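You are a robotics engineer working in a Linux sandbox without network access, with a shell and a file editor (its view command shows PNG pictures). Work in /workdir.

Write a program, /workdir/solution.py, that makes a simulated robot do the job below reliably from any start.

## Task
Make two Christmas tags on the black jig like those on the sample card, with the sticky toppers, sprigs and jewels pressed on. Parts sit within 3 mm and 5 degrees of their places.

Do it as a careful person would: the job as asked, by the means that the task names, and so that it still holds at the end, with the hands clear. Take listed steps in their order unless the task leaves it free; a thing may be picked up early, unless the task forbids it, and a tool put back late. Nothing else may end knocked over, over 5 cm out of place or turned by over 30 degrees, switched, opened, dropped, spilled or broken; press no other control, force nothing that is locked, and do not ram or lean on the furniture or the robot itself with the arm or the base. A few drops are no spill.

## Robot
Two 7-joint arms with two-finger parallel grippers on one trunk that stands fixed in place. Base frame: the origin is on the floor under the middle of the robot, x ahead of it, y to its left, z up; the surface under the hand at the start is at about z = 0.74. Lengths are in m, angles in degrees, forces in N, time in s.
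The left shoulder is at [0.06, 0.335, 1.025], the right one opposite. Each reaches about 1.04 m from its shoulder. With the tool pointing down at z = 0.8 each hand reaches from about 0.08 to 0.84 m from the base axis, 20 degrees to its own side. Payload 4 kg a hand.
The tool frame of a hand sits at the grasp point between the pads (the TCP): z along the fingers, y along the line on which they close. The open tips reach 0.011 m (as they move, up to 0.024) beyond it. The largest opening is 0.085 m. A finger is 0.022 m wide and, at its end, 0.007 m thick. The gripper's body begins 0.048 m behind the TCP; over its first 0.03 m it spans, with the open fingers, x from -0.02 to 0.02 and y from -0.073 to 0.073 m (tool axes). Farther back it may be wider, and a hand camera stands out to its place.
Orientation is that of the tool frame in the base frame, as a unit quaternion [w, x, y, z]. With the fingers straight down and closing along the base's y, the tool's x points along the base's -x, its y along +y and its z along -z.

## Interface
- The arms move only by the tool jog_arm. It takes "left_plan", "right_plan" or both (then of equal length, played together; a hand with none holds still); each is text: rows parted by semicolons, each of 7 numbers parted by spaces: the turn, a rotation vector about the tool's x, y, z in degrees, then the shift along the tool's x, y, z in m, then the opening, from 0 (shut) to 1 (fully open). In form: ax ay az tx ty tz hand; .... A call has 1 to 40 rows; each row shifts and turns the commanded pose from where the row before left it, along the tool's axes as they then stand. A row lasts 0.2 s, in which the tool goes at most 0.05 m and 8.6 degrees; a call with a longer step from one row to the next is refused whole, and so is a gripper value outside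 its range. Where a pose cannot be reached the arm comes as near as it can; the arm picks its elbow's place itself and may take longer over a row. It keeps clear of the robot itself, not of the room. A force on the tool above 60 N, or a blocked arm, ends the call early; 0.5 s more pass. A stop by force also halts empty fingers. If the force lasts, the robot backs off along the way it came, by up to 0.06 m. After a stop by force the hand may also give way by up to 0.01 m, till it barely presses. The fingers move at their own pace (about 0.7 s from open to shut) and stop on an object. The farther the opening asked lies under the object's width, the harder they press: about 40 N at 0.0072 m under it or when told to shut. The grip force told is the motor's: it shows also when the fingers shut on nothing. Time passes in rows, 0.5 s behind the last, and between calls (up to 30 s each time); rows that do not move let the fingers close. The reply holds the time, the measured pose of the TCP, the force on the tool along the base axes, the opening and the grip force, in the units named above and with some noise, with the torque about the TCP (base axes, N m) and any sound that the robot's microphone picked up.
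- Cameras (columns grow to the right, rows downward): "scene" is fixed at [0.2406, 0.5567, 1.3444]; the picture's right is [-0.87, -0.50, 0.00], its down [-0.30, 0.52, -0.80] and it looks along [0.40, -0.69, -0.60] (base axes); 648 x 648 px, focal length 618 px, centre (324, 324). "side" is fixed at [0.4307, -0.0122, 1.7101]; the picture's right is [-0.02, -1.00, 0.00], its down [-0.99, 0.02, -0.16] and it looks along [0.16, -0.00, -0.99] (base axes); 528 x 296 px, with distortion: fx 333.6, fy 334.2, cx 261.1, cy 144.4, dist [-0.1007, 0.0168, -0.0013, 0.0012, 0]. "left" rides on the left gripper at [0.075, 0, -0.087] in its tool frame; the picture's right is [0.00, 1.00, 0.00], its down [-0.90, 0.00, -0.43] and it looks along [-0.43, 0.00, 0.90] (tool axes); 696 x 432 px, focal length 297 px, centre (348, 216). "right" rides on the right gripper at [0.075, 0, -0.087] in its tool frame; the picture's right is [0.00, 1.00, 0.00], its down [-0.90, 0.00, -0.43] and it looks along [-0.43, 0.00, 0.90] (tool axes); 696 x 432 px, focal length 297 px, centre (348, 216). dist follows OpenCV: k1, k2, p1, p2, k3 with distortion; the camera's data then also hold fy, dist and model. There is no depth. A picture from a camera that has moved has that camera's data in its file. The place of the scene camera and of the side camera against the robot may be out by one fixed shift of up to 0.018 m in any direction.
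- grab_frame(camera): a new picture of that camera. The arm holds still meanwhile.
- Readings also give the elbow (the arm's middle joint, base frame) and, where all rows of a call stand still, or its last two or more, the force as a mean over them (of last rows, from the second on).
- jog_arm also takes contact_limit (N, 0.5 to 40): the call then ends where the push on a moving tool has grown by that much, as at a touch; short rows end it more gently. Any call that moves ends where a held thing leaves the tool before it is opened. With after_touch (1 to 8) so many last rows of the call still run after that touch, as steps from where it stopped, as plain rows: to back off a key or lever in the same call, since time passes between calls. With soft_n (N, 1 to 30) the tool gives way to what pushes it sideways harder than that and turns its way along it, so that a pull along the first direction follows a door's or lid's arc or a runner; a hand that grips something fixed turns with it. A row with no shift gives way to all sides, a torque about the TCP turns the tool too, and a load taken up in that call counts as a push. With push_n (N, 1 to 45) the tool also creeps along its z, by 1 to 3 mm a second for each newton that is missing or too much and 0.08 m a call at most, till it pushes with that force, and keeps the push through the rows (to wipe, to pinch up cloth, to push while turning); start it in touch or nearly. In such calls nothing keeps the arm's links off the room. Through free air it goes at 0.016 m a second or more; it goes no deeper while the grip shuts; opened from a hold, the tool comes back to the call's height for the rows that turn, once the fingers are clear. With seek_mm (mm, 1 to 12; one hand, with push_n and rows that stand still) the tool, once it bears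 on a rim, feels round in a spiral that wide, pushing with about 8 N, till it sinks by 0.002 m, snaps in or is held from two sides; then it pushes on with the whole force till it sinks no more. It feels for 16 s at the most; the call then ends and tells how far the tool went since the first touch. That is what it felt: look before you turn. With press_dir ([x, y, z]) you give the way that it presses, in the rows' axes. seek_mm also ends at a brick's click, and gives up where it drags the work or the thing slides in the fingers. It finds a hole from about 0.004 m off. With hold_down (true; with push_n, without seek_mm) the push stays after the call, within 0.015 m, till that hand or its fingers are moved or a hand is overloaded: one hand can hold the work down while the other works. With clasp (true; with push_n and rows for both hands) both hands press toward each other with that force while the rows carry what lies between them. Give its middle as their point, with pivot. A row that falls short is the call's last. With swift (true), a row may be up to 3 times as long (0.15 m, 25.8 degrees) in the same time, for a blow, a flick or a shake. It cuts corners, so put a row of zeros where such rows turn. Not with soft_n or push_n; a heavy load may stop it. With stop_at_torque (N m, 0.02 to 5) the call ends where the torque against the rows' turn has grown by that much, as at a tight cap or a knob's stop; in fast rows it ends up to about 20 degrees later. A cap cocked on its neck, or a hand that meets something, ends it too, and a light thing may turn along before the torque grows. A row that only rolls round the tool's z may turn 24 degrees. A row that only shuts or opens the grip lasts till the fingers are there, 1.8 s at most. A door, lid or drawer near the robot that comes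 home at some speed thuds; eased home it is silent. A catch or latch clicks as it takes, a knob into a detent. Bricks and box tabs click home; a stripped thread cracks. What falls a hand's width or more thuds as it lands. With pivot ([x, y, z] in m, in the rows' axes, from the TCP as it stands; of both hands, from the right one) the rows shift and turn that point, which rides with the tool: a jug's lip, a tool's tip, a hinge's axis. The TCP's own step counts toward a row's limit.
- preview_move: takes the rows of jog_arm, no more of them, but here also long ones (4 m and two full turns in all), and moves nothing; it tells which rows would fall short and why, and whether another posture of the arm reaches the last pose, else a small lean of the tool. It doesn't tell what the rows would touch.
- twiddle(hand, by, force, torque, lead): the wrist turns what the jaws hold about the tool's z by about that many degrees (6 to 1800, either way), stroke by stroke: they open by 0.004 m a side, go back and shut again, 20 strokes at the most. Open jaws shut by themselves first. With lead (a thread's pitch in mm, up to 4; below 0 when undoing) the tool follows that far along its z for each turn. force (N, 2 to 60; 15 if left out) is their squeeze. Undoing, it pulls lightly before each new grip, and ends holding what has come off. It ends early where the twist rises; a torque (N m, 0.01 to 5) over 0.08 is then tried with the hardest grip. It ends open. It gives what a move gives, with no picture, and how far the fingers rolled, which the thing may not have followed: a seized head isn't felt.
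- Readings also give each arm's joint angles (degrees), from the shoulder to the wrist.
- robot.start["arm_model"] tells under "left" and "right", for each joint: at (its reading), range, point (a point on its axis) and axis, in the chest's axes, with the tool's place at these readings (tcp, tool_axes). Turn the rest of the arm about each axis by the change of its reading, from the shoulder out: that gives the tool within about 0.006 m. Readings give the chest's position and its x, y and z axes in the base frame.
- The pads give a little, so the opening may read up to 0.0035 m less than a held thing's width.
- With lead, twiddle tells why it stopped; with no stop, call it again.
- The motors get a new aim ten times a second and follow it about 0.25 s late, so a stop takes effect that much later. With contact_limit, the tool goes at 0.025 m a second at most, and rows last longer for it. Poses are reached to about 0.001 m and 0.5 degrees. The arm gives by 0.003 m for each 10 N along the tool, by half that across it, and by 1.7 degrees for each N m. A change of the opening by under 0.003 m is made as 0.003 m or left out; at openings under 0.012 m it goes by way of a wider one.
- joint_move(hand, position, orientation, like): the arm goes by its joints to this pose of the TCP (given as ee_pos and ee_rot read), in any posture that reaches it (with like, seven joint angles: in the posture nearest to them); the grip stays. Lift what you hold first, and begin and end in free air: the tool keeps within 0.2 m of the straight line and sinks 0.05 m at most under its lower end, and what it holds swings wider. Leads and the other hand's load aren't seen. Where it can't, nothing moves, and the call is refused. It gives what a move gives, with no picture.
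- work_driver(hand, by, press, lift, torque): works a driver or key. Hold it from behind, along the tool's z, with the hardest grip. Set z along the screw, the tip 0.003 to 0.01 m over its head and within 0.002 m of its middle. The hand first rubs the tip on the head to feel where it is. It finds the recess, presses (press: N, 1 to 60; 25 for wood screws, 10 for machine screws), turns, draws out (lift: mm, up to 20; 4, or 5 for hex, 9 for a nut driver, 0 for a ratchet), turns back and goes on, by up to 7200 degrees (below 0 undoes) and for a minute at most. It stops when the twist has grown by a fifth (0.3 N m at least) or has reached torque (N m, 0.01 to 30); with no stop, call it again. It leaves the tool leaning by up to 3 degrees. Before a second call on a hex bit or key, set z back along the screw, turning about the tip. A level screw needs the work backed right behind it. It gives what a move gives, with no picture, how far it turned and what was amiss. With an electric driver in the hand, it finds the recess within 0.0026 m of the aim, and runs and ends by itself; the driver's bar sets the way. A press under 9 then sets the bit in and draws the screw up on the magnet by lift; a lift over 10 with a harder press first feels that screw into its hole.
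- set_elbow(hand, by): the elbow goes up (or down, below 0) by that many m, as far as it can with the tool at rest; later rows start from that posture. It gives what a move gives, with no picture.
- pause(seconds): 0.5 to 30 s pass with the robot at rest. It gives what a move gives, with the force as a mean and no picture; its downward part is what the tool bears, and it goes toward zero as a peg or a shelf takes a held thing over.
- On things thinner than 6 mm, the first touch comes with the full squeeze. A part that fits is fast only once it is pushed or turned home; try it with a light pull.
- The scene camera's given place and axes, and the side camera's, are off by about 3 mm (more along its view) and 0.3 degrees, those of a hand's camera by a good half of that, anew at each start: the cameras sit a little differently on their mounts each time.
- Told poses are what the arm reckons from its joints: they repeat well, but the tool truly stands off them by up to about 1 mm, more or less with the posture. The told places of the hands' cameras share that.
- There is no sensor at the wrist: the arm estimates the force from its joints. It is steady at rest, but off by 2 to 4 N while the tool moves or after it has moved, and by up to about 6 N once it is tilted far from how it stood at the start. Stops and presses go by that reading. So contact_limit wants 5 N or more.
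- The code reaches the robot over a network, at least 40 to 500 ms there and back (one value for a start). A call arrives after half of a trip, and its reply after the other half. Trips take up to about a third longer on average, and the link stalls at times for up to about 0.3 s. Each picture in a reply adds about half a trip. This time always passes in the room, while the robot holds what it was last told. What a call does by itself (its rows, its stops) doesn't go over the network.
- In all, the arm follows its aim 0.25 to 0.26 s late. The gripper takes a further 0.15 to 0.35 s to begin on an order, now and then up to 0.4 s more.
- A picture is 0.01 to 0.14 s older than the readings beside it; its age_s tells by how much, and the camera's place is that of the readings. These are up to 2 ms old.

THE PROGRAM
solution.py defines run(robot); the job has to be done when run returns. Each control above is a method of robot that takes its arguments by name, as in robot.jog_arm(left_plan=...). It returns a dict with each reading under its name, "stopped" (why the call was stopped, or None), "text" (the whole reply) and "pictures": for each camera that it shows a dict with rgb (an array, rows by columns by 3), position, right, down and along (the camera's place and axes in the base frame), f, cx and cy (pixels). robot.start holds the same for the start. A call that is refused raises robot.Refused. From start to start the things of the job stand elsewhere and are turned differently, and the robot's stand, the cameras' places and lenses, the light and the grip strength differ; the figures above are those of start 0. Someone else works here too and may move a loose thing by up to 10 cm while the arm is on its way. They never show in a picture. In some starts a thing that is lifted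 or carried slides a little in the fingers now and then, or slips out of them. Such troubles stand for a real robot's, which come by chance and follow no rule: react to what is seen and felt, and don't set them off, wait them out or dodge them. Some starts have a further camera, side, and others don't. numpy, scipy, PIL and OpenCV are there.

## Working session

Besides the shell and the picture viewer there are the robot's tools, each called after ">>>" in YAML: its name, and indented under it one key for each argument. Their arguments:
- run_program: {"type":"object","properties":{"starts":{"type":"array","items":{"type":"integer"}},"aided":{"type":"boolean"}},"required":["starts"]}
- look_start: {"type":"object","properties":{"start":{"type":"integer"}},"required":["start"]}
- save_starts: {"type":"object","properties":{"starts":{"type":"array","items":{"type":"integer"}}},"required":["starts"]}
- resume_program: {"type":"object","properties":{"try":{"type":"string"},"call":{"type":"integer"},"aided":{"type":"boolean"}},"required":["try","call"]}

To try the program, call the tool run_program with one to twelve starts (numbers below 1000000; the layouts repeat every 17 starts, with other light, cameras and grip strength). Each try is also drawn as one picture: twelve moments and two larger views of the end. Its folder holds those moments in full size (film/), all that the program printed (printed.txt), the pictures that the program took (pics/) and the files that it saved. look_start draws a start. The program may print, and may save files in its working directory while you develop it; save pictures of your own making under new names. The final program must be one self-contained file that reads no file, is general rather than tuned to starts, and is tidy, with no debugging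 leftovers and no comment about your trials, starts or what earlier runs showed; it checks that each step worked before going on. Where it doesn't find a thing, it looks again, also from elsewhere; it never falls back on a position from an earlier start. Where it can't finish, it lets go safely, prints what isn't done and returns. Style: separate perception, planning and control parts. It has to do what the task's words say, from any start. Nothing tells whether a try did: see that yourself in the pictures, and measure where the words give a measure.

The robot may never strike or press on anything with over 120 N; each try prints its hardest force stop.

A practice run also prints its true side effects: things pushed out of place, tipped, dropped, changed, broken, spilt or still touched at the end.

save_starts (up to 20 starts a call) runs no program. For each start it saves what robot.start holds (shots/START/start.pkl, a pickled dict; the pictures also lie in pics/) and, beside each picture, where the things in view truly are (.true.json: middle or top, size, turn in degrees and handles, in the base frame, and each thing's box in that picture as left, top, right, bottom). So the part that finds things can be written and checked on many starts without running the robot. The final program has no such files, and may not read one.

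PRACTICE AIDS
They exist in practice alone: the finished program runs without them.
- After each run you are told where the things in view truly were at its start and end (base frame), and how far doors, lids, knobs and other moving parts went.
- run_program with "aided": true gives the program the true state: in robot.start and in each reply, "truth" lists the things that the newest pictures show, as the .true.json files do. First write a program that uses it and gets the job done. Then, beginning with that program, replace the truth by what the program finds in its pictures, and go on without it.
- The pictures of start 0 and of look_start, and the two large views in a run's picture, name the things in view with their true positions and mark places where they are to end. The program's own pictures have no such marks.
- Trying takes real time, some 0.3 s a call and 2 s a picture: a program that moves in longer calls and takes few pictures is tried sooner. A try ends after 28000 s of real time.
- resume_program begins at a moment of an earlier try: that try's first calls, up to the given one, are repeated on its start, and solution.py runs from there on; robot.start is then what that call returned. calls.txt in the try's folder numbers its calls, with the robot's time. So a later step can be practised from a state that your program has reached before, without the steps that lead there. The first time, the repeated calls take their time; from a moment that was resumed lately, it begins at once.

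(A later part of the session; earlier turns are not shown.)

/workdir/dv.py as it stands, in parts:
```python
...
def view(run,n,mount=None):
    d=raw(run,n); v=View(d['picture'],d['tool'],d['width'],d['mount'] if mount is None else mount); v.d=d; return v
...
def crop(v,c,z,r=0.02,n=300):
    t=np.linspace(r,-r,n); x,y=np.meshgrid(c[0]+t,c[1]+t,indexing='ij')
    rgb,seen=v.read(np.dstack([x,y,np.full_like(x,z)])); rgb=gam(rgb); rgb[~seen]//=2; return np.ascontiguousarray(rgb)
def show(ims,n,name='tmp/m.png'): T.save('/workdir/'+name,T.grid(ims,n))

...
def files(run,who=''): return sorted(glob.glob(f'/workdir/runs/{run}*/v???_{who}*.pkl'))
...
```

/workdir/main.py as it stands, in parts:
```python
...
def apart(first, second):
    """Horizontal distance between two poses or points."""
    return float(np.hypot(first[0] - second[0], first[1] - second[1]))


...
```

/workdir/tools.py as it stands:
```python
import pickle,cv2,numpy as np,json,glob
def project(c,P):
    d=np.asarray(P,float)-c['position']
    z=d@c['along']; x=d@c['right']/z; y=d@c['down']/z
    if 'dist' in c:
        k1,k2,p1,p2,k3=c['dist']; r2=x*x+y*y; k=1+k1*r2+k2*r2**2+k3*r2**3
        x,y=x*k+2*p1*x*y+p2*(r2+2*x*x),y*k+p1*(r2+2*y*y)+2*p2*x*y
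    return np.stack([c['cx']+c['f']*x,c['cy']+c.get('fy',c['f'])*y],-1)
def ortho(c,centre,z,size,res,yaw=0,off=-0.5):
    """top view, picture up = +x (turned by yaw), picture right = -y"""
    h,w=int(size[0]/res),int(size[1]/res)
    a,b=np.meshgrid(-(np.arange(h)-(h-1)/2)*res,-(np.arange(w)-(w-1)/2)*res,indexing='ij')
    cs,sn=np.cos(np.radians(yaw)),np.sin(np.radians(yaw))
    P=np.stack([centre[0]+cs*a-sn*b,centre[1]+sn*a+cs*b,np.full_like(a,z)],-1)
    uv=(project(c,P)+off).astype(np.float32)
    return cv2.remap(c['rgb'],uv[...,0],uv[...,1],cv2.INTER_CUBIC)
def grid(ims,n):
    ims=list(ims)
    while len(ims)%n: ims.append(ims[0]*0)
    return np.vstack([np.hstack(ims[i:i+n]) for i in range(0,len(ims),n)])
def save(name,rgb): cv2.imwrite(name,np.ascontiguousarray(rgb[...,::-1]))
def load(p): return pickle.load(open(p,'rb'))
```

View /workdir/tmp/m.png

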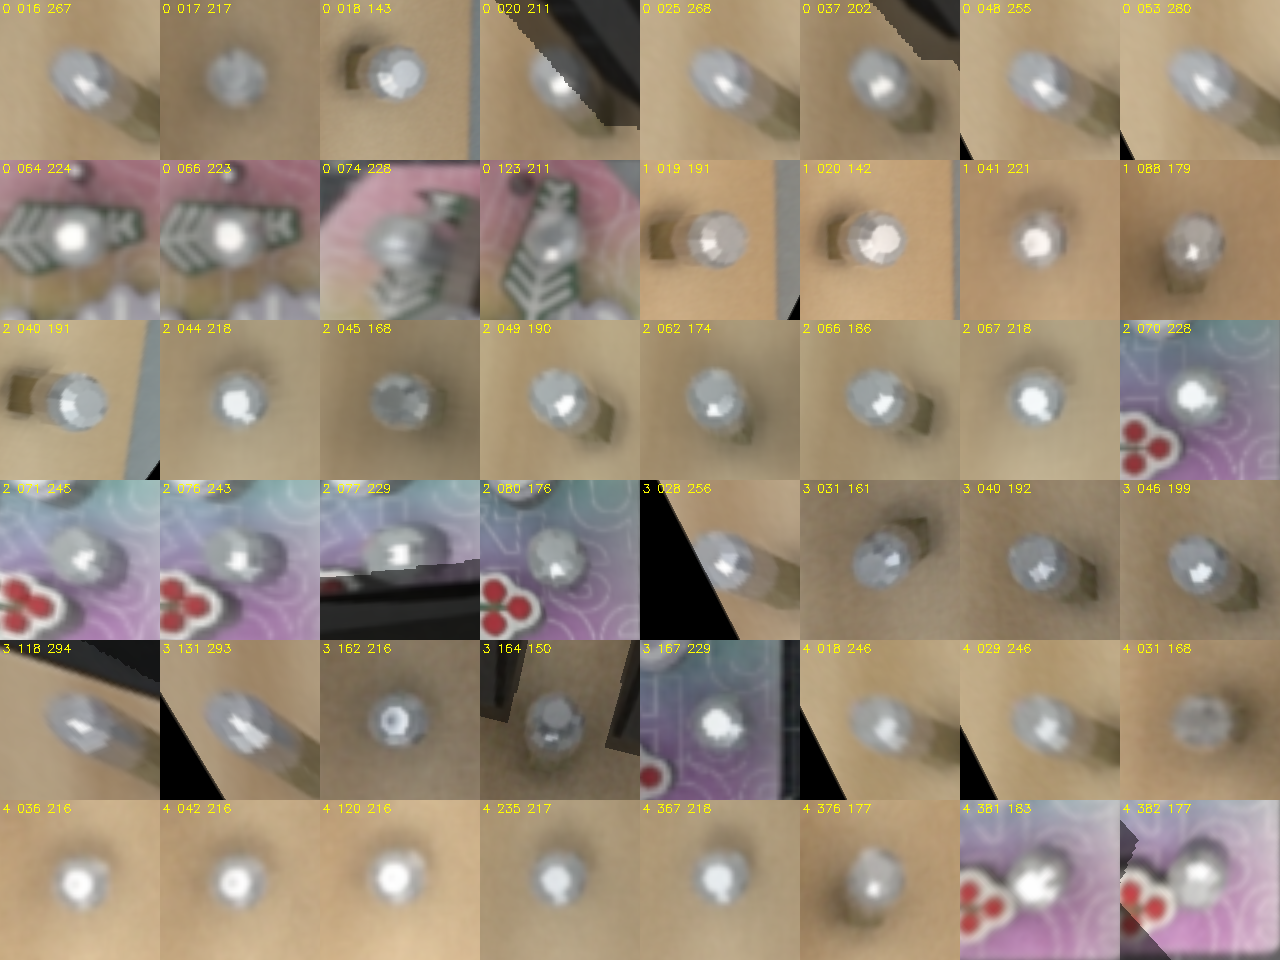

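```bash
cd /workdir && grep -n "left the tool" runs/009_start*/log.txt | cut -c1-260; n=$(grep -n "left the tool" runs/009_start2/log.txt | head -1 | cut -d: -f1); sed -n "$((n-6)),$((n+3))p" runs/009_start2/log.txt | cut -c1-170; sed -n 1,60p runs/009_start2/printed.txt | cut -c1-200
```

```text
runs/009_start2/log.txt:88:113 235.2 right 1 {} [0.5782, -0.1126, 0.7783] F [1.3, -0.3, 1.2] w 0.0533 0.1 j [5.3, 55.3, -32.7, 79.8, 32.6, 54.2, 140.3] stopped in row 1 (right hand): the held thing left the tool; the commanded pose is now the
runs/009_start2/log.txt:235:304 642.5 left 18 {} [0.5458, -0.0393, 0.8033] F [0.6, 0.5, -0.2] w 0.0065 0.1 j [33.3, 54.5, -8.3, 66.1, 7.9, 60.2, 23.1] stopped in row 15 (left hand): the held thing left the tool; the commanded pose is now the
104 214.5 right 5 {} [0.5794, -0.1152, 0.8261] F [0.6, 0.1, -0.4] w 0.06 0.0 j [4.4, 51.2, -34.1, 78.3, 30.2, 59.2, 140.9] 
105 217.9 right 13 {} [0.5792, -0.115, 0.8909] F [1.2, 0.6, -0.7] w 0.0852 0.0 j [15.6, 42.3, -12.6, 74.7, 9.5, 63.7, 60.8] 
107 226.3 right 14 {} [0.5847, -0.1667, 0.8186] F [1.0, 0.7, 1.6] w 0.0852 0.1 j [-1.4, 50.7, -34.3, 81.3, 30.8, 57.2, 145.4] 
109 229.3 right 4 {} [0.5791, -0.1119, 0.799] F [1.2, -0.6, 1.5] w 0.0653 0.0 j [5.2, 53.6, -33.2, 78.9, 31.5, 56.6, 140.1] 
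111 231.6 right 2 {} [0.578, -0.1128, 0.799] F [1.9, -0.2, 0.8] w 0.0653 0.1 j [5.0, 53.5, -33.5, 79.2, 31.7, 56.5, 140.9] 
112 233.7 right 6 {'contact_limit': 6.0} [0.5784, -0.1126, 0.7784] F [0.5, 0.9, 2.8] w 0.0653 0.0 j [5.3, 55.3, -32.6, 79.8, 32.7, 54.3, 140.3] 
113 235.2 right 1 {} [0.5782, -0.1126, 0.7783] F [1.3, -0.3, 1.2] w 0.0533 0.1 j [5.3, 55.3, -32.7, 79.8, 32.6, 54.2, 140.3] stopped in row 1 (right hand): the held thing
114 236.6 right 1 {} [0.5783, -0.1126, 0.7784] F [1.2, -0.3, 1.0] w 0.06 0.1 j [5.3, 55.3, -32.6, 79.8, 32.7, 54.2, 140.2] 
115 238.5 right 5 {} [0.5779, -0.113, 0.8255] F [1.3, -0.1, -0.4] w 0.06 0.1 j [4.9, 51.5, -34.4, 77.9, 30.8, 60.0, 141.5] 
116 242.1 right 14 {} [0.5784, -0.1129, 0.8904] F [1.7, -0.1, 0.0] w 0.0852 0.0 j [15.6, 42.6, -12.9, 74.3, 9.6, 64.1, 60.5] 
jig (575.1 -71.8 740.0 -0.0)
sample card (735.7 -72.4 740.0 -0.0)
      touch at 780.0 (to 760.0) (576.3 -114.5 780.0 0.0) [1.7, -0.4, 2.4]
      touch at 780.1 (to 774.3) (576.2 -114.7 780.1 0.0) [-0.2, 0.8, 3.6]
      track v3 jig rel (0.6 -0.6 0.0 -0.0) abs (575.7 -72.4 740.0 -0.1) q 0.99 
      track v4 jig rel (-0.6 -6.0 0.0 -0.1) abs (574.6 -77.8 740.0 -0.1) q 0.99 
calib right h 0.1 mount [ 0.6 -2.7 -0. ] jig (575.1 -75.1 740.0 -0.1) t 32.4
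sample v7 [('burgundy tag', '(0.0 -43.0 16.0 0.0)'), ('gold topper', '(-4.2 0.3 2.0 -1.2)'), ('gold jewel', '(-40.9 6.1 2.0 0.0)'), ('gold jewel', '(31.2 14.1 2.0 0.0)'), ('gold jewel', '(-29.0 -17.2 
      touch at 780.5 (to 760.0) (574.3 -32.3 780.5 -0.1) [0.2, 0.5, -0.3]
      touch at 780.5 (to 774.6) (575.1 -32.7 780.5 -0.1) [-0.4, 0.0, -0.1]
      track v8 jig rel (1.4 1.5 0.0 -0.1) abs (576.5 -73.6 740.0 -0.2) q 0.66 
      track v9 jig rel (-0.9 -0.0 0.0 0.0) abs (574.2 -75.1 740.0 -0.1) q 0.72 
calib left h 0.5 mount [ 0.8 -0.7  3.1] jig (575.3 -74.4 740.0 -0.1) t 72.4
sample v12 [('rainbow tag', '(0.0 43.0 16.0 0.0)'), ('berry sprig', '(-40.7 8.3 2.0 0.0)'), ('fir sprig', '(31.0 3.2 2.0 8.2)'), ('white topper', '(-4.0 -0.1 2.0 -0.1)'), ('silver jewel', '(-30.8 -18.
== burgundy tag (575.3 -117.4 756.0 -0.1) t 85.2 cpu 12
      tri (717.3 -294.6 761.6 0.7) q ['0.92', '0.96']
   approach v15 (717.2 -294.1 762.0 0.6) -> ('(717.0 -294.8 762.0 0.6)', 'grip', '(0.0 0.0 16.4 0.0)', 'pitch 0 spin 0', 'off', '(0.0 0.0 0.0 0.0)') TRUE [0.717, -0.294] z0 0.762 yaw 1.0 tilt 0
   grasp True want 58.0 got 58.1 force 17.1 at (716.7 -294.5 778.9 0.8) j [-8.1, 66.0, -31.2, 51.8, 30.5, 68.7, 163.0]
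      track v16 burgundy tag rel (-4.1 0.1 0.0 0.2) abs (571.4 -116.5 768.5 -0.2) q 0.56 TRUE [0.575, -0.116] z0 0.766 yaw 0.0 tilt 0
      touch at 779.8 (to 775.9) (579.5 -117.0 779.8 -0.5) [0.0, -1.0, 2.1]
      touch at 779.6 (to 766.9) (579.0 -117.0 779.6 -0.5) [1.6, -0.2, 2.2]
      touch at 778.1 (to 766.9) (579.6 -116.6 778.1 0.3) [-1.1, -0.5, 1.0]
      touch at 778.1 (to 766.9) (579.5 -118.0 778.1 -0.2) [0.7, -0.7, 2.0]
      touch at 778.0 (to 766.9) (579.9 -117.3 778.0 -0.2) [0.2, -0.4, 1.5]
      touch at 777.9 (to 775.9) (578.2 -117.2 777.9 -0.2) [0.7, 0.4, 3.0]
      touch at 777.9 (to 766.9) (578.3 -117.1 777.9 -0.2) [0.4, 0.7, 2.3]
burgundy tag: it would not go down in its place
      touch at 777.9 (to 759.4) (578.6 -117.1 777.9 -0.2) [-0.8, -0.9, 0.5]
      tri (578.2 -118.3 761.6 0.5) q ['0.88', '0.67']
   approach v19 (579.5 -116.2 762.0 -1.4) -> ('(578.0 -117.7 762.0 0.9)', 'grip', '(0.0 0.0 16.4 0.0)', 'pitch 0 spin 0', 'off', '(0.0 0.0 0.0 0.0)') TRUE [0.578, -0.117] z0 0.756 yaw 0.0 tilt 4
   grasp False want 58.0 got 53.3 force 0.0 at (577.6 -118.1 777.7 1.1) j [5.4, 54.6, -31.1, 80.7, 31.3, 53.1, 136.5]
burgundy tag: the fingers did not close on it
      tri (579.2 -114.0 759.0 4.5) q ['0.79', '0.73']
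   approach v22 (579.8 -112.9 762.0 3.0) -> ('(579.2 -114.0 759.0 4.5)', 'grip', '(0.0 0.0 19.9 0.0)', 'pitch 0 spin 0', 'off', '(0.0 0.0 0.0 0.0)') TRUE [0.579, -0.114] z0 0.756 yaw 4.0 tilt 4
   grasp False want 58.0 got 53.3 force 0.2 at (579.5 -114.4 779.4 4.8) j [5.4, 55.0, -32.1, 79.9, 32.2, 53.9, 139.5]
burgundy tag: the fingers did not close on it
      tri (578.9 -112.7 759.8 6.4) q ['0.81', '0.68']
   approach v25 (579.6 -111.3 762.0 5.0) -> ('(578.3 -112.5 762.0 6.1)', 'grip', '(0.0 0.0 16.4 0.0)', 'pitch 0 spin 0', 'off', '(0.0 0.0 0.0 0.0)') TRUE [0.579, -0.112] z0 0.756 yaw 6.0 tilt 4
      STOP t=235.2 stopped in row 1 (right hand): the held thing left the tool; the commanded pose is now the measured one
   grasp False want 58.0 got 53.3 force 0.1 at (578.2 -112.6 778.2 6.1) j [5.3, 55.3, -32.7, 79.8, 32.6, 54.2, 140.3]
burgundy tag: the fingers did not close on it
      tri (578.0 -110.2 758.9 9.1) q ['0.79', '0.73']
   approach v28 (579.1 -108.5 762.0 7.9) -> ('(578.0 -110.2 758.9 9.1)', 'grip', '(0.0 0.0 19.9 0.0)', 'pitch 0 spin 0', 'off', '(0.0 0.0 0.0 0.0)') TRUE [0.578, -0.11] z0 0.756 yaw 9.0 tilt 4
   grasp True want 58.0 got 58.1 force 19.3 at (578.7 -110.3 778.0 8.8) j [5.6, 55.6, -33.1, 79.3, 33.4, 54.9, 142.3]
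      track v29 burgundy tag rel (0.0 -0.4 0.0 -0.4) abs (574.4 -118.2 767.0 -0.2) q 0.71 TRUE [0.575, -0.118] z0 0.764 yaw 0.0 tilt 3
      STOP t=275.8 stopped in row 6 (right hand): the force on the tool passed its limit at 60 N (the readings are from after the stop); the commanded pose is now the measured one
      touch at 778.7 (to 769.1) (576.2 -120.8 778.7 -0.3) [0.7, -0.4, 3.0]
burgundy tag: it slipped from the fingers
      tri (571.2 -120.3 755.5 -0.1) q ['0.17', '0.37']
   approach v32 (574.8 -115.5 762.0 0.1) -> None TRUE [0.574, -0.118] z0 0.756 yaw 0.0 tilt 0
      tri (574.1 -117.8 755.9 0.1) q ['0.96', '0.94']
   approach v38 (576.2 -117.0 762.0 -0.5) -> ('(574.1 -117.8 755.9 0.1)', 'grip', '(0.0 0.0 19.9 0.0)', 'pitch 0 spin 0', 'off', '(0.0 0.0 0.0 0.0)') TRUE [0.574, -0.118] z0 0.756 yaw 0.0 tilt 0
   grasp False want 58.0 got 53.5 force 2.0 at (575.0 -119.3 778.1 -0.3) j [5.3, 54.8, -32.0, 80.5, 32.3, 54.2, 134.2]
burgundy tag: the fingers did not close on it
== rainbow tag (575.4 -31.4 756.0 -0.1) t 377.6 cpu 92
      tri (663.5 131.8 762.3 -8.6) q ['0.94', '1.00']
   approach v41 (663.6 131.4 762.0 -8.5) -> ('(663.7 131.8 762.0 -8.6)', 'grip', '(0.0 0.0 16.4 0.0)', 'pitch 0 spin 0', 'off', '(0.0 0.0 0.0 0.0)') TRUE [0.664, 0.131] z0 0.762 yaw -8.0 tilt 0
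   grasp True want 58.0 got 58.1 force 16.0 at (664.0 131.6 778.5 -8.5) j [3.5, 64.1, -36.2, 59.4, 35.1, 65.9, 151.5]
      track v42 rainbow tag rel (0.3 -0.6 0.0 0.1) abs (574.8 -32.4 768.1 -0.5) q 0.99 TRUE [0.575, -0.033] z0 0.768 yaw 0.0 tilt 0
      touch at 772.8 (to 766.5) (575.9 -31.7 772.8 0.1) [-0.9, 0.7, -0.2]
```

```bash
cd /workdir && sed -n 1,75p runs/009_start1/printed.txt | cut -c1-210; cat tmp/x1.py
```

```text
jig (627.1 27.1 740.0 0.1)
sample card (787.7 27.8 740.0 0.2)
      touch at 779.7 (to 760.0) (626.4 -15.5 779.7 0.2) [-0.3, -1.8, 2.0]
      touch at 779.6 (to 773.9) (626.8 -15.9 779.6 0.2) [-0.4, -1.3, 1.2]
      track v3 jig rel (-1.1 -0.4 0.0 -0.1) abs (626.0 26.7 740.0 0.1) q 0.77 
      track v4 jig rel (-4.4 -1.5 0.0 -0.0) abs (622.7 25.6 740.0 0.1) q 0.84 
calib right h -0.4 mount [ 1.2 -0.6  2.6] jig (624.3 26.3 740.0 -0.0) t 41.5
sample v7 [('burgundy tag', '(0.0 -43.0 16.0 0.0)'), ('gold topper', '(-4.1 0.3 2.0 -1.3)'), ('gold jewel', '(-40.8 6.0 2.0 0.0)'), ('gold jewel', '(-28.7 -17.1 2.0 0.0)'), ('gold jewel', '(31.5 14.1 2.0 0.0)')
      touch at 780.8 (to 760.0) (624.8 68.2 780.8 -0.2) [0.5, -1.1, 2.4]
      touch at 780.6 (to 774.8) (624.6 67.9 780.6 -0.2) [0.9, -0.2, 1.6]
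      track v8 jig rel (3.5 0.4 0.0 0.4) abs (627.7 26.7 740.0 0.3) q 0.78 
      track v9 jig rel (-2.2 -1.7 0.0 0.3) abs (622.0 24.6 740.0 0.3) q 0.76 
calib left h 0.6 mount [ 2.3 -1.   2.5] jig (625.0 25.9 740.0 0.3) t 77.4
sample v12 [('rainbow tag', '(0.0 43.0 16.0 0.0)'), ('berry sprig', '(-41.0 8.3 2.0 -0.1)'), ('fir sprig', '(30.4 3.2 2.0 8.0)'), ('white topper', '(-4.4 -0.0 2.0 0.0)'), ('silver jewel', '(-31.0 -18.0 2.0 0.0)
== burgundy tag (625.2 -17.1 756.0 0.3) t 88.0 cpu 12
      tri (718.8 -194.5 761.2 9.4) q ['0.90', '0.95']
   approach v15 (718.4 -193.8 762.0 9.6) -> ('(718.3 -194.7 762.0 9.4)', 'grip', '(0.0 0.0 16.4 0.0)', 'pitch 0 spin 0', 'off', '(0.0 0.0 0.0 0.0)') TRUE [0.719, -0.196] z0 0.762 yaw 9.0 tilt 0
   grasp True want 58.0 got 58.1 force 19.0 at (717.8 -195.1 778.4 9.3) j [0.5, 68.9, -35.3, 46.6, 34.7, 72.2, 162.7]
      track v16 burgundy tag rel (0.0 -0.2 0.0 0.0) abs (626.5 -17.4 766.7 0.0) q 0.95 TRUE [0.627, -0.018] z0 0.767 yaw 0.0 tilt 0
      touch at 775.0 (to 766.4) (624.3 -16.6 775.0 0.3) [-0.9, -1.2, 1.0]
      touch at 774.7 (to 766.4) (624.6 -16.1 774.7 0.1) [-0.3, -1.5, 0.1]
      touch at 773.0 (to 766.4) (624.3 -17.6 773.0 0.6) [-1.0, -1.8, 0.9]
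      track v17 burgundy tag rel (-0.1 -0.3 0.0 0.2) abs (625.1 -17.4 756.0 0.5) q 0.97 TRUE [0.626, -0.018] z0 0.756 yaw 1.0 tilt 0
== rainbow tag (624.7 68.9 756.0 0.3) t 141.5 cpu 18
      tri (688.2 243.3 761.9 0.5) q ['0.93', '0.99']
   approach v20 (688.0 242.9 762.0 0.4) -> ('(688.1 243.3 762.0 0.5)', 'grip', '(0.0 0.0 16.4 0.0)', 'pitch 0 spin 0', 'off', '(0.0 0.0 0.0 0.0)') TRUE [0.689, 0.242] z0 0.762 yaw 0.0 tilt 0
   grasp True want 58.0 got 58.1 force 19.0 at (688.1 243.5 778.4 0.2) j [-5.7, 63.2, -33.0, 59.9, 32.3, 64.9, 154.2]
      track v21 rainbow tag rel (0.0 0.1 0.0 0.0) abs (622.8 68.1 766.9 0.5) q 0.95 TRUE [0.623, 0.067] z0 0.767 yaw 0.0 tilt 0
      touch at 772.5 (to 766.4) (625.0 68.7 772.5 0.2) [1.0, -0.3, 1.1]
      track v22 rainbow tag rel (-0.8 -0.1 0.0 -0.3) abs (624.0 68.8 756.0 0.1) q 0.99 TRUE [0.624, 0.068] z0 0.756 yaw 0.0 tilt 0
== gold topper on the burgundy tag (621.0 -17.1 758.0 -0.8) t 178.3 cpu 23
      tri (564.8 -186.3 761.8 8.3) q ['0.78', '0.77']
   approach v25 (565.1 -186.2 762.0 8.3) -> ('(564.5 -186.3 762.0 8.3)', 'grip', '(10.0 -4.0 23.0 0.0)', 'pitch 0 spin 0', 'off', '(0.0 0.0 0.0 0.0)') TRUE [0.565, -0.188] z0 0.762 yaw 9.0 tilt 0
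   grasp True want 39.5 got 40.8 force 19.7 at (575.1 -188.4 785.7 7.8) j [-5.6, 53.5, -37.8, 86.2, 37.9, 53.2, 143.9]
      track v26 gold topper rel (0.2 0.5 0.0 0.0) abs (622.0 -16.7 769.0 -1.1) q 0.67 TRUE [0.623, -0.018] z0 0.769 yaw 0.0 tilt 0
      track v27 gold topper rel (-0.4 -0.1 0.0 0.0) abs (620.9 -17.1 760.8 -1.1) q 0.67 TRUE [0.622, -0.019] z0 0.761 yaw 0.0 tilt 0
      touch at 781.1 (to 775.7) (631.6 -21.2 781.1 -1.6) [0.6, -0.9, 0.6]
      track v28 burgundy tag rel (-0.0 -0.4 0.0 0.2) abs (625.2 -17.4 756.0 0.5) q 0.96 TRUE [0.626, -0.018] z0 0.756 yaw 1.0 tilt 0
      track v28 gold topper rel (0.4 0.3 0.0 -0.4) abs (621.5 -16.9 758.0 -1.2) q 0.83 TRUE [0.622, -0.018] z0 0.758 yaw 0.0 tilt 0
      touch at 786.6 (to 781.4) (623.5 -17.0 786.6 0.1) [-1.4, -0.6, 1.7]
   push 18.9 N z 786.4
== berry sprig on the rainbow tag (583.0 77.1 758.0 -0.1) t 220.8 cpu 30
      tri (669.3 170.9 760.3 0.5) q ['0.93', '0.85']
   approach v31 (668.8 169.9 762.0 0.5) -> ('(669.2 169.8 762.0 0.5)', 'grip', '(-0.0 -2.0 24.6 90.0)', 'pitch 0 spin 0', 'off', '(0.0 0.0 0.0 0.0)') TRUE [0.669, 0.17] z0 0.762 yaw 0.0 tilt 0
   grasp True want 15.2 got 15.1 force 17.6 at (669.0 168.3 786.7 90.6) j [8.2, 58.9, -15.5, 61.0, 15.3, 61.9, 65.6]
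      track v32 berry sprig rel (-0.0 0.6 0.0 0.2) abs (581.2 78.3 768.5 -0.2) q 0.60 TRUE [0.581, 0.078] z0 0.769 yaw 0.0 tilt 0
      track v33 berry sprig rel (0.1 0.2 0.0 -0.2) abs (583.8 78.3 761.2 0.0) q 0.59 TRUE [0.583, 0.077] z0 0.762 yaw 0.0 tilt 0
      touch at 782.5 (to 776.7) (583.4 74.0 782.5 89.7) [0.8, -0.9, 1.4]
      track v34 rainbow tag rel (-0.6 -0.3 0.0 -0.1) abs (624.1 68.6 756.0 0.2) q 0.98 TRUE [0.624, 0.068] z0 0.756 yaw 0.0 tilt 0
      track v34 berry sprig rel (-0.3 -0.7 0.0 -0.2) abs (582.9 76.1 758.0 -0.2) q 0.94 TRUE [0.583, 0.076] z0 0.758 yaw 0.0 tilt 0
      touch at 786.7 (to 781.0) (582.7 75.6 786.7 0.2) [0.6, -1.9, 1.2]
   push 18.2 N z 786.3
== fir sprig on the rainbow tag (654.5 71.9 758.0 8.2) t 269.1 cpu 37
      tri (723.3 172.0 762.4 0.7) q ['0.91', '0.88']
   approach v37 (723.8 171.5 762.0 0.7) -> ('(723.4 172.0 762.0 0.7)', 'grip', '(0.0 0.0 23.8 0.0)', 'pitch 0 spin 0', 'off', '(0.0 0.0 0.0 0.0)') TRUE [0.724, 0.171] z0 0.762 yaw 0.0 tilt 0
   grasp True want 32.8 got 33.6 force 19.6 at (724.1 172.0 786.3 0.7) j [4.0, 69.6, -32.4, 41.3, 31.2, 75.1, 153.8]
      track v38 fir sprig rel (0.6 -0.2 0.0 0.0) abs (654.9 71.9 769.0 8.2) q 0.79 TRUE [0.655, 0.071] z0 0.769 yaw 8.0 tilt 0
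      track v39 fir sprig rel (-0.6 0.1 0.0 0.0) abs (653.9 71.4 761.4 8.2) q 0.82 TRUE [0.654, 0.071] z0 0.761 yaw 8.0 tilt 0
      touch at 782.1 (to 776.3) (655.3 72.0 782.1 8.1) [0.7, -0.2, 1.0]
      track v40 rainbow tag rel (-0.7 -0.1 0.0 -0.3) abs (624.1 68.8 756.0 0.0) q 0.98 TRUE [0.624, 0.068] z0 0.756 yaw 0.0 tilt 0
      track v40 fir sprig rel (0.7 0.0 0.0 -0.2) abs (655.1 72.2 758.0 7.8) q 0.90 TRUE [0.655, 0.071] z0 0.758 yaw 8.0 tilt 0
      touch at 786.8 (to 781.0) (655.7 71.7 786.8 0.3) [0.5, -1.0, 2.0]
   push 18.1 N z 786.4
== white topper on the rainbow tag (619.6 68.8 758.0 0.0) t 310.9 cpu 43
      tri (538.3 209.0 761.9 0.5) q ['0.82', '0.69']
   approach v43 (538.6 208.4 762.0 0.4) -> ('(538.2 209.1 762.0 0.4)', 'grip', '(10.0 -4.1 22.9 0.0)', 'pitch 0 spin 0', 'off', '(0.0 0.0 0.0 0.0)') TRUE [0.539, 0.209] z0 0.762 yaw 0.0 tilt 0
   grasp True want 40.1 got 40.3 force 19.3 at (548.5 205.4 785.1 0.2) j [-6.6, 49.8, -34.9, 93.0, 35.4, 48.5, 137.1]
      track v44 white topper rel (-0.0 0.1 0.0 0.2) abs (620.0 68.9 769.1 0.0) q 0.50 TRUE [0.62, 0.068] z0 0.769 yaw 0.0 tilt 0
      track v45 white topper rel (0.1 -0.3 0.0 -0.2) abs (619.9 68.6 760.9 -0.2) q 0.52 TRUE [0.62, 0.068] z0 0.761 yaw 0.0 tilt 0
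      touch at 781.4 (to 775.1) (630.4 64.6 781.4 -0.3) [0.8, -1.5, 0.4]
      track v46 rainbow tag rel (-0.7 0.7 0.0 -0.1) abs (624.0 69.6 756.0 0.2) q 0.98 TRUE [0.624, 0.069] z0 0.756 yaw 0.0 tilt 0
      track v46 white topper rel (-0.0 -0.9 0.0 -0.1) abs (619.5 68.7 758.0 0.1) q 0.89 TRUE [0.62, 0.068] z0 0.758 yaw 0.0 tilt 0
      touch at 786.9 (to 781.4) (620.8 70.2 786.9 0.0) [-0.1, -0.5, 2.1]
   push 17.8 N z 786.6
== gold jewel on the burgundy tag (584.3 -11.8 758.0 0.5) t 350.0 cpu 50

def _f(p): return '(%.1f %.1f %.1f %.1f)' % (*(np.array(p[:3]) * 1e3), np.degrees(wrap(p[3])))
def run(robot):
    arm = Arm.__new__(Arm); arm.robot=robot; arm.side=-1; arm.name='right'; arm.height_error=0.0; arm.mount_error=np.zeros(3); arm.opening=MAX_OPENING; arm.held_width=None
    arm.reading = robot.pause(seconds=0.5); arm.aim = arm.tool
    def state():
        t = {t['name']: t for t in robot.grab_frame(camera='right')['truth']}; a = t.get('gold joy topper'); b=t.get('thick burgundy tag')
        return (a['centre'][:2], a['foot_top_z'], a['tilt'], b and b['centre'][:2]) if a else None
    def stuck(s): return s and (s[1][1]>.7645 or s[2]>0)
    def go(p):
        for i in range(3):
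            a=arm._stance(arm.aim)[0]; e=p-arm.pose
            if abs(e[:3]).max()<.0006: break
            arm._play(arm._path([(a+e,0)]*2,.004))
    cases=[(0,0,0,18)]*4+[(0,-.5,0,18),(-2,0,0,18)]*2+[(0,0,0,10)]*4+[(dx,dy,yaw,25) for dx,dy,yaw in [(4,0,0),(6,0,0),(8,0,0),(4,-3,0),(6,-3,0),(8,-3,0),(4,3,0),(6,3,0),(8,3,0),(4,0,-90),(6,-3,-90),(8,-3,-90),(2,-3,-90),(4,0,-45),(6,-3,-45),(-14,12,0),(-12,-5,0),(12,-14,0)]]
    for k,(dx,dy,yaw,force) in enumerate(cases):
        tcp = np.array([.5727+dx*MM,-.1665+dy*MM,.7872,np.radians(yaw)])
        arm.opening=0
        if k==0: arm.travel(tcp+[0,0,.004,0],0)
        else: arm.move((tcp+[0,0,.004,0],0))
        arm.feel_down(tcp[2]-.006,step=.002); z0=arm.pose.copy()
        arm.reading = robot.jog_arm(**arm._plan([arm.aim]*10), push_n=force)
        F=arm.reading['right_wrist_force']; z1=arm.pose.copy()
        arm.aim=(arm.tool[0]-F[2]*.0005*UP,arm.aim[1])
        arm._play(arm._path([(z1+[0,0,.002,0],0)]*2,.003)); za=arm.pose[2]
        go(z1+[0,0,.003,0])
        s=state()
        print(k,dx,dy,yaw,force,_f(z1),F,'z %.1f %.1f'%(za*1e3,arm.pose[2]*1e3),s,'STUCK' if stuck(s) else '')
        if stuck(s):
            arm.reading=robot.pause(seconds=3); s=state(); print('   waited',s)
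            for o in (.004,.008,.014,.022):
                if not stuck(s): break
                arm.set_opening(o); s=state(); print('   opened',o,arm.width,s,arm.reading['right_wrist_force'])
            if stuck(s): break
            arm.set_opening(0)
```

```bash
cd /workdir && awk '$2>258 && $2<380' runs/009_start2/log.txt | cut -c1-125,165-260
```

```text
124 261.1 right 11 {'contact_limit': 6.0} [0.5779, -0.1104, 0.7735] F [-1.0, -0.2, 5.2] w 0.0653 1.1 j [5.7, 55.9, -32.8, 79.
125 262.5 right 3 {} [0.5778, -0.1105, 0.777] F [1.2, -0.5, -0.5] w 0.0653 0.0 j [5.6, 55.6, -33.1, 79.6, 33.6, 54.7, 142.5] 
126 263.7 right 2 {} [0.578, -0.1101, 0.7794] F [1.2, -0.7, -0.9] w 0.0653 0.1 j [5.6, 55.4, -33.2, 79.5, 33.5, 54.9, 142.6] 
127 264.9 right 2 {} [0.5778, -0.1102, 0.7791] F [1.2, -0.7, -0.9] w 0.0653 0.1 j [5.6, 55.5, -33.2, 79.5, 33.5, 54.9, 142.6]
128 266.3 right 1 {} [0.5787, -0.1103, 0.7781] F [1.1, -0.6, -0.3] w 0.0581 19.3 j [5.6, 55.6, -33.1, 79.3, 33.4, 54.9, 142.3
129 268.1 right 5 {} [0.575, -0.118, 0.7862] F [0.6, -0.1, 2.0] w 0.0581 20.3 j [5.4, 53.9, -31.6, 80.4, 31.1, 54.6, 135.3] 
131 270.0 right 2 {} [0.577, -0.1169, 0.7835] F [-0.6, 0.1, 1.7] w 0.0581 20.0 j [5.6, 54.3, -31.5, 80.0, 31.2, 54.5, 135.2] 
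132 271.2 right 2 {} [0.575, -0.1175, 0.7831] F [1.8, -0.2, 0.6] w 0.0581 19.9 j [5.6, 54.2, -31.4, 80.5, 31.2, 54.2, 135.1] 
133 272.5 right 2 {} [0.5761, -0.1176, 0.7828] F [0.2, -0.6, 1.3] w 0.0581 19.7 j [5.5, 54.3, -31.5, 80.2, 31.2, 54.3, 135.2]
134 273.9 right 3 {'contact_limit': 6.0} [0.5766, -0.1173, 0.7786] F [1.3, 1.4, 1.6] w 0.0581 19.6 j [5.6, 54.7, -31.3, 80.3,
135 275.8 right 10 {'contact_limit': 6.0} [0.5762, -0.1208, 0.7788] F [0.7, -0.4, 3.0] w 0.0523 0.2 j [5.6, 54.7, -31.1, 80.1right hand): the force on the tool passed its limit at 60 N (the reading
136 277.1 right 1 {} [0.5758, -0.1205, 0.7788] F [0.6, 0.3, 1.1] w 0.0653 0.0 j [5.6, 54.7, -31.1, 80.2, 31.5, 54.5, 135.1] 
137 278.9 right 5 {} [0.5759, -0.1207, 0.8251] F [1.4, -0.3, -1.2] w 0.0653 0.1 j [4.4, 50.9, -33.3, 78.6, 29.4, 59.5, 136.9]
138 282.4 right 13 {} [0.5765, -0.1203, 0.89] F [0.9, -0.8, -0.1] w 0.0852 0.2 j [14.8, 42.3, -13.1, 75.0, 9.6, 64.1, 61.4] 
140 291.4 right 14 {} [0.575, -0.1707, 0.8182] F [1.3, -0.5, 2.1] w 0.0852 0.0 j [-2.0, 50.0, -34.6, 83.2, 31.0, 56.8, 140.0]
142 293.9 right 4 {} [0.5749, -0.1149, 0.7985] F [1.2, -1.2, 1.0] w 0.0653 0.0 j [5.6, 53.0, -32.1, 79.6, 30.3, 56.3, 136.0] 
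144 307.0 right 3 {} [0.5747, -0.1158, 0.8246] F [1.9, 0.1, -0.6] w 0.0653 0.2 j [5.0, 50.9, -33.1, 78.6, 29.3, 59.3, 136.9] 
145 310.3 right 13 {} [0.6154, -0.2639, 0.8898] F [0.4, 0.1, -0.6] w 0.0852 0.0 j [-0.6, 42.5, -13.3, 74.6, 9.7, 64.2, 76.4] 
147 323.2 right 5 {} [0.6758, -0.3443, 0.8888] F [-0.2, -1.0, 0.7] w 0.0852 0.0 j [-7.1, 50.3, -12.9, 58.9, 10.2, 72.1, 85.7]
149 335.7 right 6 {} [0.5357, -0.3438, 0.8899] F [2.6, -1.1, 0.9] w 0.0852 0.2 j [-11.6, 32.8, -14.9, 93.5, 9.6, 55.1, 83.6] 
151 348.9 right 8 {} [0.6158, -0.1536, 0.889] F [1.8, 0.3, 0.6] w 0.0852 0.2 j [10.3, 45.7, -14.2, 68.4, 10.8, 67.4, 65.5] 
153 357.8 right 14 {} [0.5756, -0.1718, 0.8179] F [0.8, -1.5, 1.9] w 0.0852 0.1 j [-1.5, 49.9, -33.8, 83.0, 30.6, 56.9, 139.8
155 360.4 right 4 {} [0.5763, -0.1169, 0.7979] F [2.5, 0.6, 2.4] w 0.0653 0.0 j [5.2, 53.4, -32.7, 79.2, 31.2, 56.9, 135.0] 
157 363.1 right 2 {} [0.5741, -0.1177, 0.8018] F [0.9, 0.0, -0.2] w 0.0653 0.1 j [5.0, 52.9, -33.0, 79.6, 31.2, 57.0, 135.4] 
158 365.0 right 6 {'contact_limit': 6.0} [0.5734, -0.1173, 0.7792] F [1.2, 0.3, 2.4] w 0.0653 0.1 j [5.4, 54.7, -32.1, 80.5, 
159 368.2 right 12 {'contact_limit': 6.0} [0.574, -0.1177, 0.768] F [1.5, -1.8, 1.8] w 0.0653 0.0 j [5.6, 55.8, -31.6, 80.7, 
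160 369.7 right 3 {} [0.574, -0.1172, 0.7765] F [1.1, -0.3, -2.0] w 0.0653 0.0 j [5.5, 55.0, -32.0, 80.5, 32.4, 54.2, 134.5] 
161 370.9 right 2 {} [0.5738, -0.1184, 0.7751] F [1.3, -0.5, -0.3] w 0.0653 0.0 j [5.4, 55.1, -32.0, 80.6, 32.5, 54.0, 134.5]
162 372.1 right 2 {} [0.574, -0.1172, 0.7763] F [1.0, -0.6, 0.3] w 0.0653 0.0 j [5.5, 55.0, -31.9, 80.5, 32.3, 54.2, 134.0] 
163 373.6 right 1 {} [0.575, -0.1193, 0.7782] F [2.6, -3.5, 3.3] w 0.0535 2.0 j [5.3, 54.8, -32.0, 80.5, 32.3, 54.2, 134.2] 
164 375.6 right 1 {} [0.5746, -0.119, 0.7784] F [2.1, 0.2, 0.2] w 0.0607 0.0 j [5.3, 54.8, -32.0, 80.6, 32.3, 54.1, 134.2] 
165 377.6 right 5 {} [0.5745, -0.1177, 0.8256] F [1.2, 0.0, 0.8] w 0.0607 0.1 j [4.5, 51.0, -34.0, 78.8, 30.2, 59.6, 135.6] 
```

```bash
cd /workdir && cat > tmp/s2.py <<'E'
from dv import *
ims=[]
for run,n in (('009_start3',162),('009_start4',367)):
    v=view(run,n); print(v.d['who'],v.origin,[ (t['name'],t['centre'],t['yaw']) for t in v.d['truth'] if 'board' in t['name']])
    b={'009_start3':(0.664,0.217),'009_start4':(0.608,0.051)}[run]
    ims.append(crop(v,b,0.762,0.13,650))
show(ims,2)
E
./py tmp/s2.py
```

```text
sightings [0.66470653 0.14062588 0.97475115] [('rainbow trimmings board', [0.664, 0.217, 0.751], -86.0)]
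sightings [0.6148357  0.00280765 0.9795528 ] [('rainbow trimmings board', [0.608, 0.052, 0.751], -93.0), ('burgundy trimmings board', [0.558, -0.313, 0.751], -101.0)]
```

View /workdir/tmp/m.png

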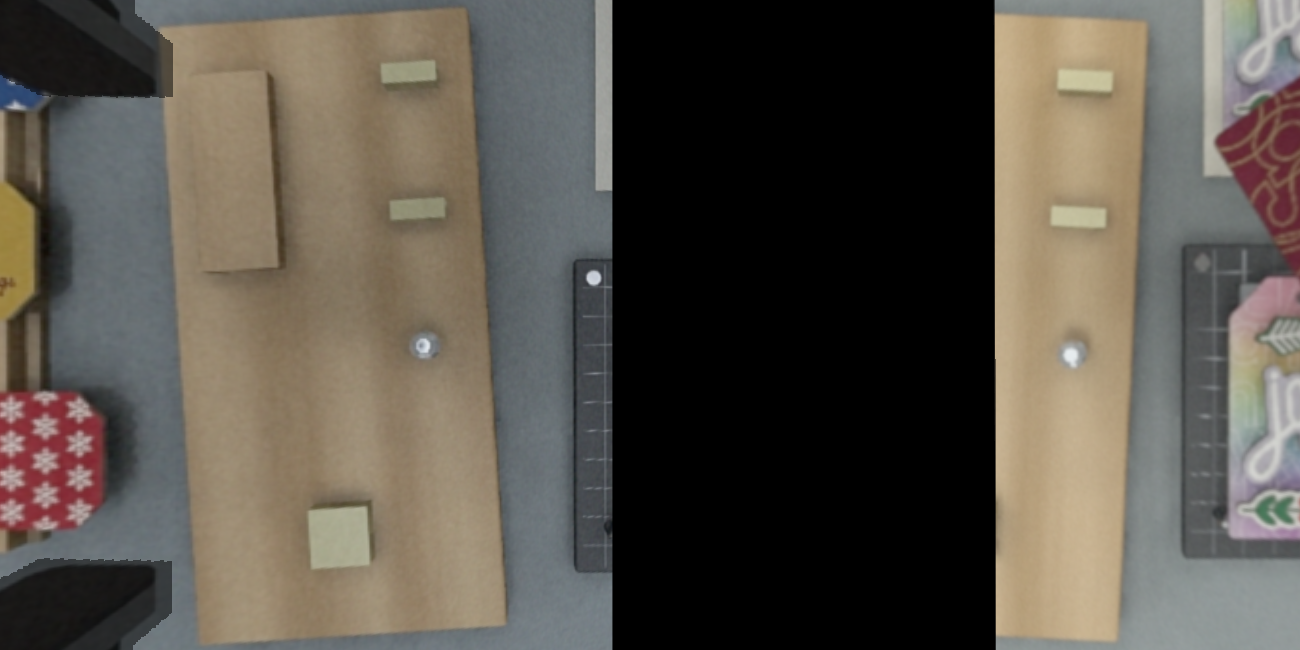

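```bash
cd /workdir && sed -n 75,175p runs/009_start1/printed.txt | cut -c1-190 | grep -v "approach v.*None\|      tri"; ./py - <<'E'
from dv import *
last=None
for f in files('009_start1'):
    d=pickle.load(open(f,'rb'))
    t=[t for t in d['truth'] or [] if 'berry' in t['name']]
    if t and (last is None or apart(t[0]['centre'],last)>0.0011):
        print(f[-28:],t[0]['centre'],t[0]['yaw'],t[0]['tilt']); last=t[0]['centre']
E
```

```text
== gold jewel on the burgundy tag (584.3 -11.8 758.0 0.5) t 350.0 cpu 50
   approach v49 (632.3 -134.7 762.0 8.3) -> ('(632.5 -134.8 762.0 8.3)', 'grip', '(0.0 -0.0 24.7 9.0)', 'pitch 0 spin 0', 'off', '(0.0 0.0 0.0 0.0)') TRUE [0.633, -0.136] z0 0.762 yaw 9.0 ti
   grasp True want 11.9 got 12.0 force 17.4 at (632.9 -134.5 786.7 17.1) j [1.3, 61.1, -39.1, 67.5, 37.6, 63.8, 155.4]
      track v50 gold jewel rel (-0.6 1.2 0.0 0.0) abs (582.7 -9.5 769.9 0.7) q 0.68 TRUE [0.583, -0.011] z0 0.77 yaw 2.0 tilt 0
      track v51 gold jewel rel (0.4 -0.7 0.0 0.0) abs (584.4 -12.6 761.0 0.7) q 0.89 TRUE [0.585, -0.014] z0 0.761 yaw 2.0 tilt 0
      touch at 782.4 (to 776.7) (585.6 -11.1 782.4 9.5) [-1.2, -0.8, 0.1]
      track v52 burgundy tag rel (-0.4 -0.7 0.0 -0.2) abs (624.8 -17.8 756.0 0.1) q 0.93 TRUE [0.625, -0.018] z0 0.756 yaw 0.0 tilt 0
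      track v52 gold jewel rel (0.0 0.6 0.0 0.0) abs (584.0 -11.2 758.0 0.1) q 0.89 TRUE [0.584, -0.012] z0 0.758 yaw 1.0 tilt 0
      touch at 788.2 (to 782.5) (583.4 -11.2 788.2 0.0) [-1.6, -1.5, 0.2]
   push 17.6 N z 787.8
== gold jewel on the burgundy tag (596.2 -34.9 758.0 0.1) t 400.0 cpu 57
   approach v55 (686.9 -126.0 762.0 8.3) -> ('(686.8 -126.1 762.0 8.3)', 'grip', '(-2.0 -0.3 24.7 9.0)', 'pitch 0 spin 0', 'off', '(0.0 0.0 0.0 0.0)') TRUE [0.687, -0.127] z0 0.762 yaw 9.0 t
   grasp True want 11.9 got 12.0 force 17.5 at (684.7 -127.0 786.0 17.2) j [5.4, 66.4, -35.8, 51.6, 34.5, 70.5, 162.9]
      track v56 gold jewel rel (-0.2 0.8 0.0 0.0) abs (595.5 -35.0 770.0 0.1) q 0.65 TRUE [0.596, -0.037] z0 0.77 yaw 1.0 tilt 0
      track v57 gold jewel rel (-0.0 -1.5 0.0 0.0) abs (596.7 -35.7 761.4 0.3) q 0.69 TRUE [0.597, -0.036] z0 0.761 yaw 1.0 tilt 0
      touch at 782.5 (to 776.0) (593.7 -34.8 782.5 8.6) [-1.5, -1.0, 0.9]
      track v58 burgundy tag rel (-0.3 -0.6 0.0 -0.2) abs (624.9 -17.6 756.0 0.1) q 0.91 TRUE [0.625, -0.019] z0 0.756 yaw 0.0 tilt 0
      track v58 gold jewel rel (-0.2 0.6 0.0 0.0) abs (596.1 -34.1 758.0 0.1) q 0.98 TRUE [0.597, -0.035] z0 0.758 yaw -1.0 tilt 0
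      touch at 788.2 (to 782.5) (596.2 -34.1 788.2 0.1) [-0.9, -1.6, 0.4]
   push 17.7 N z 787.8
== gold jewel on the burgundy tag (656.4 -3.5 758.0 0.1) t 442.2 cpu 64
   approach v61 (741.0 -116.9 762.0 8.3) -> ('(741.0 -117.8 762.0 8.3)', 'grip', '(-1.7 0.3 25.4 -9.0)', 'pitch 4 spin 0', 'off', '(0.0 0.0 0.0 0.0)') TRUE [0.741, -0.118] z0 0.762 yaw 9.0 t
   grasp True want 11.9 got 11.5 force 17.3 at (738.8 -118.2 787.2 -0.5) j [10.6, 70.4, -27.5, 37.3, 28.5, 72.8, 151.6]
      track v62 gold jewel rel (-0.2 0.4 0.0 0.0) abs (656.0 -3.3 768.7 0.4) q 0.74 TRUE [0.657, -0.005] z0 0.769 yaw 2.0 tilt 1
      track v63 gold jewel rel (-0.2 -0.0 0.0 0.0) abs (655.9 -3.5 761.2 -0.2) q 0.75 TRUE [0.657, -0.005] z0 0.761 yaw 1.0 tilt 1
      touch at 783.1 (to 777.2) (654.7 -3.5 783.1 -8.4) [-0.7, -1.3, 0.5]
      track v64 burgundy tag rel (-0.7 -0.8 0.0 -0.4) abs (624.5 -17.8 756.0 -0.1) q 0.96 TRUE [0.625, -0.019] z0 0.756 yaw 0.0 tilt 0
      track v64 gold jewel rel (0.7 0.2 0.0 0.0) abs (656.8 -3.6 758.0 -0.1) q 0.86 TRUE [0.657, -0.005] z0 0.758 yaw 2.0 tilt 0
      touch at 788.0 (to 782.5) (656.6 -3.6 788.0 -0.3) [-1.8, -1.8, 0.9]
   push 18.3 N z 787.0
== silver jewel on the rainbow tag (593.1 51.6 758.0 0.2) t 484.3 cpu 71
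silver jewel on the rainbow tag: the left arm did not get there (None)
   approach v74 (659.0 403.7 762.0 0.4) -> ('(667.4 421.1 741.7 0.4)', 'grip', '(1.2 -1.6 24.7 126.0)', 'pitch 0 spin 252', 'off', '(-0.6 -0.4 0.0 0.0)') TRUE [0.614, 0.169] z0 0.762 yaw 0.0
      touch at 782.6 (to 769.4) (665.4 420.2 782.6 18.3) [0.6, 0.1, 2.0]
      touch at 782.6 (to 758.4) (665.3 420.1 782.6 18.3) [0.4, -0.9, 1.8]
silver jewel on the rainbow tag: the fingers met something on the way down
   approach v89 (614.2 170.3 762.0 0.4) -> ('(613.8 170.0 762.0 0.4)', 'grip', '(1.2 -1.6 24.7 126.0)', 'pitch 0 spin 252', 'off', '(-0.6 -0.4 0.0 0.0)') TRUE [0.614, 0.169] z0 0.762 yaw 0.0
   grasp True want 11.9 got 11.5 force 16.7 at (612.5 169.9 786.8 18.4) j [-1.7, 56.5, -35.1, 76.1, 34.2, 57.9, 122.2]
      track v90 silver jewel rel (0.0 0.0 0.0 0.0) abs (591.8 52.1 769.8 0.2) q 0.84 TRUE [0.591, 0.052] z0 0.77 yaw 108.0 tilt 0
      track v91 silver jewel rel (3.3 -6.3 0.0 0.0) abs (595.6 45.2 761.1 0.2) q 0.63 TRUE [0.592, 0.051] z0 0.761 yaw 108.0 tilt 0
      touch at 786.6 (to 776.8) (589.8 55.7 786.6 126.2) [3.3, -2.3, 1.9]
      track v92 silver jewel rel (-3.2 5.8 0.0 0.0) abs (588.5 56.4 761.0 0.2) q 0.87 TRUE [0.588, 0.056] z0 0.761 yaw 108.0 tilt 0
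      touch at 782.5 (to 776.8) (592.4 49.7 782.5 126.3) [0.3, 0.8, 0.6]
      track v93 rainbow tag rel (-0.6 0.7 0.0 -0.2) abs (624.1 69.6 756.0 0.1) q 0.98 TRUE [0.624, 0.069] z0 0.756 yaw 0.0 tilt 0
      track v93 silver jewel rel (-2.1 -0.5 0.0 0.0) abs (591.2 51.1 758.0 0.1) q 0.58 TRUE [0.591, 0.05] z0 0.758 yaw 108.0 tilt 0
      touch at 788.4 (to 782.5) (591.4 51.2 788.4 0.2) [-0.3, -0.1, 1.3]
   push 17.8 N z 787.9
Both tags are made.
start1/v001_find_fixture.pkl [0.669, 0.17, 0.765] -90.0 0
tart1/v032_sight_in_hand.pkl [0.581, 0.078, 0.772] -90.0 0
tart1/v033_sight_in_hand.pkl [0.583, 0.077, 0.765] -90.0 0
tart1/v092_sight_in_hand.pkl [0.581, 0.079, 0.76] -93.0 0
```

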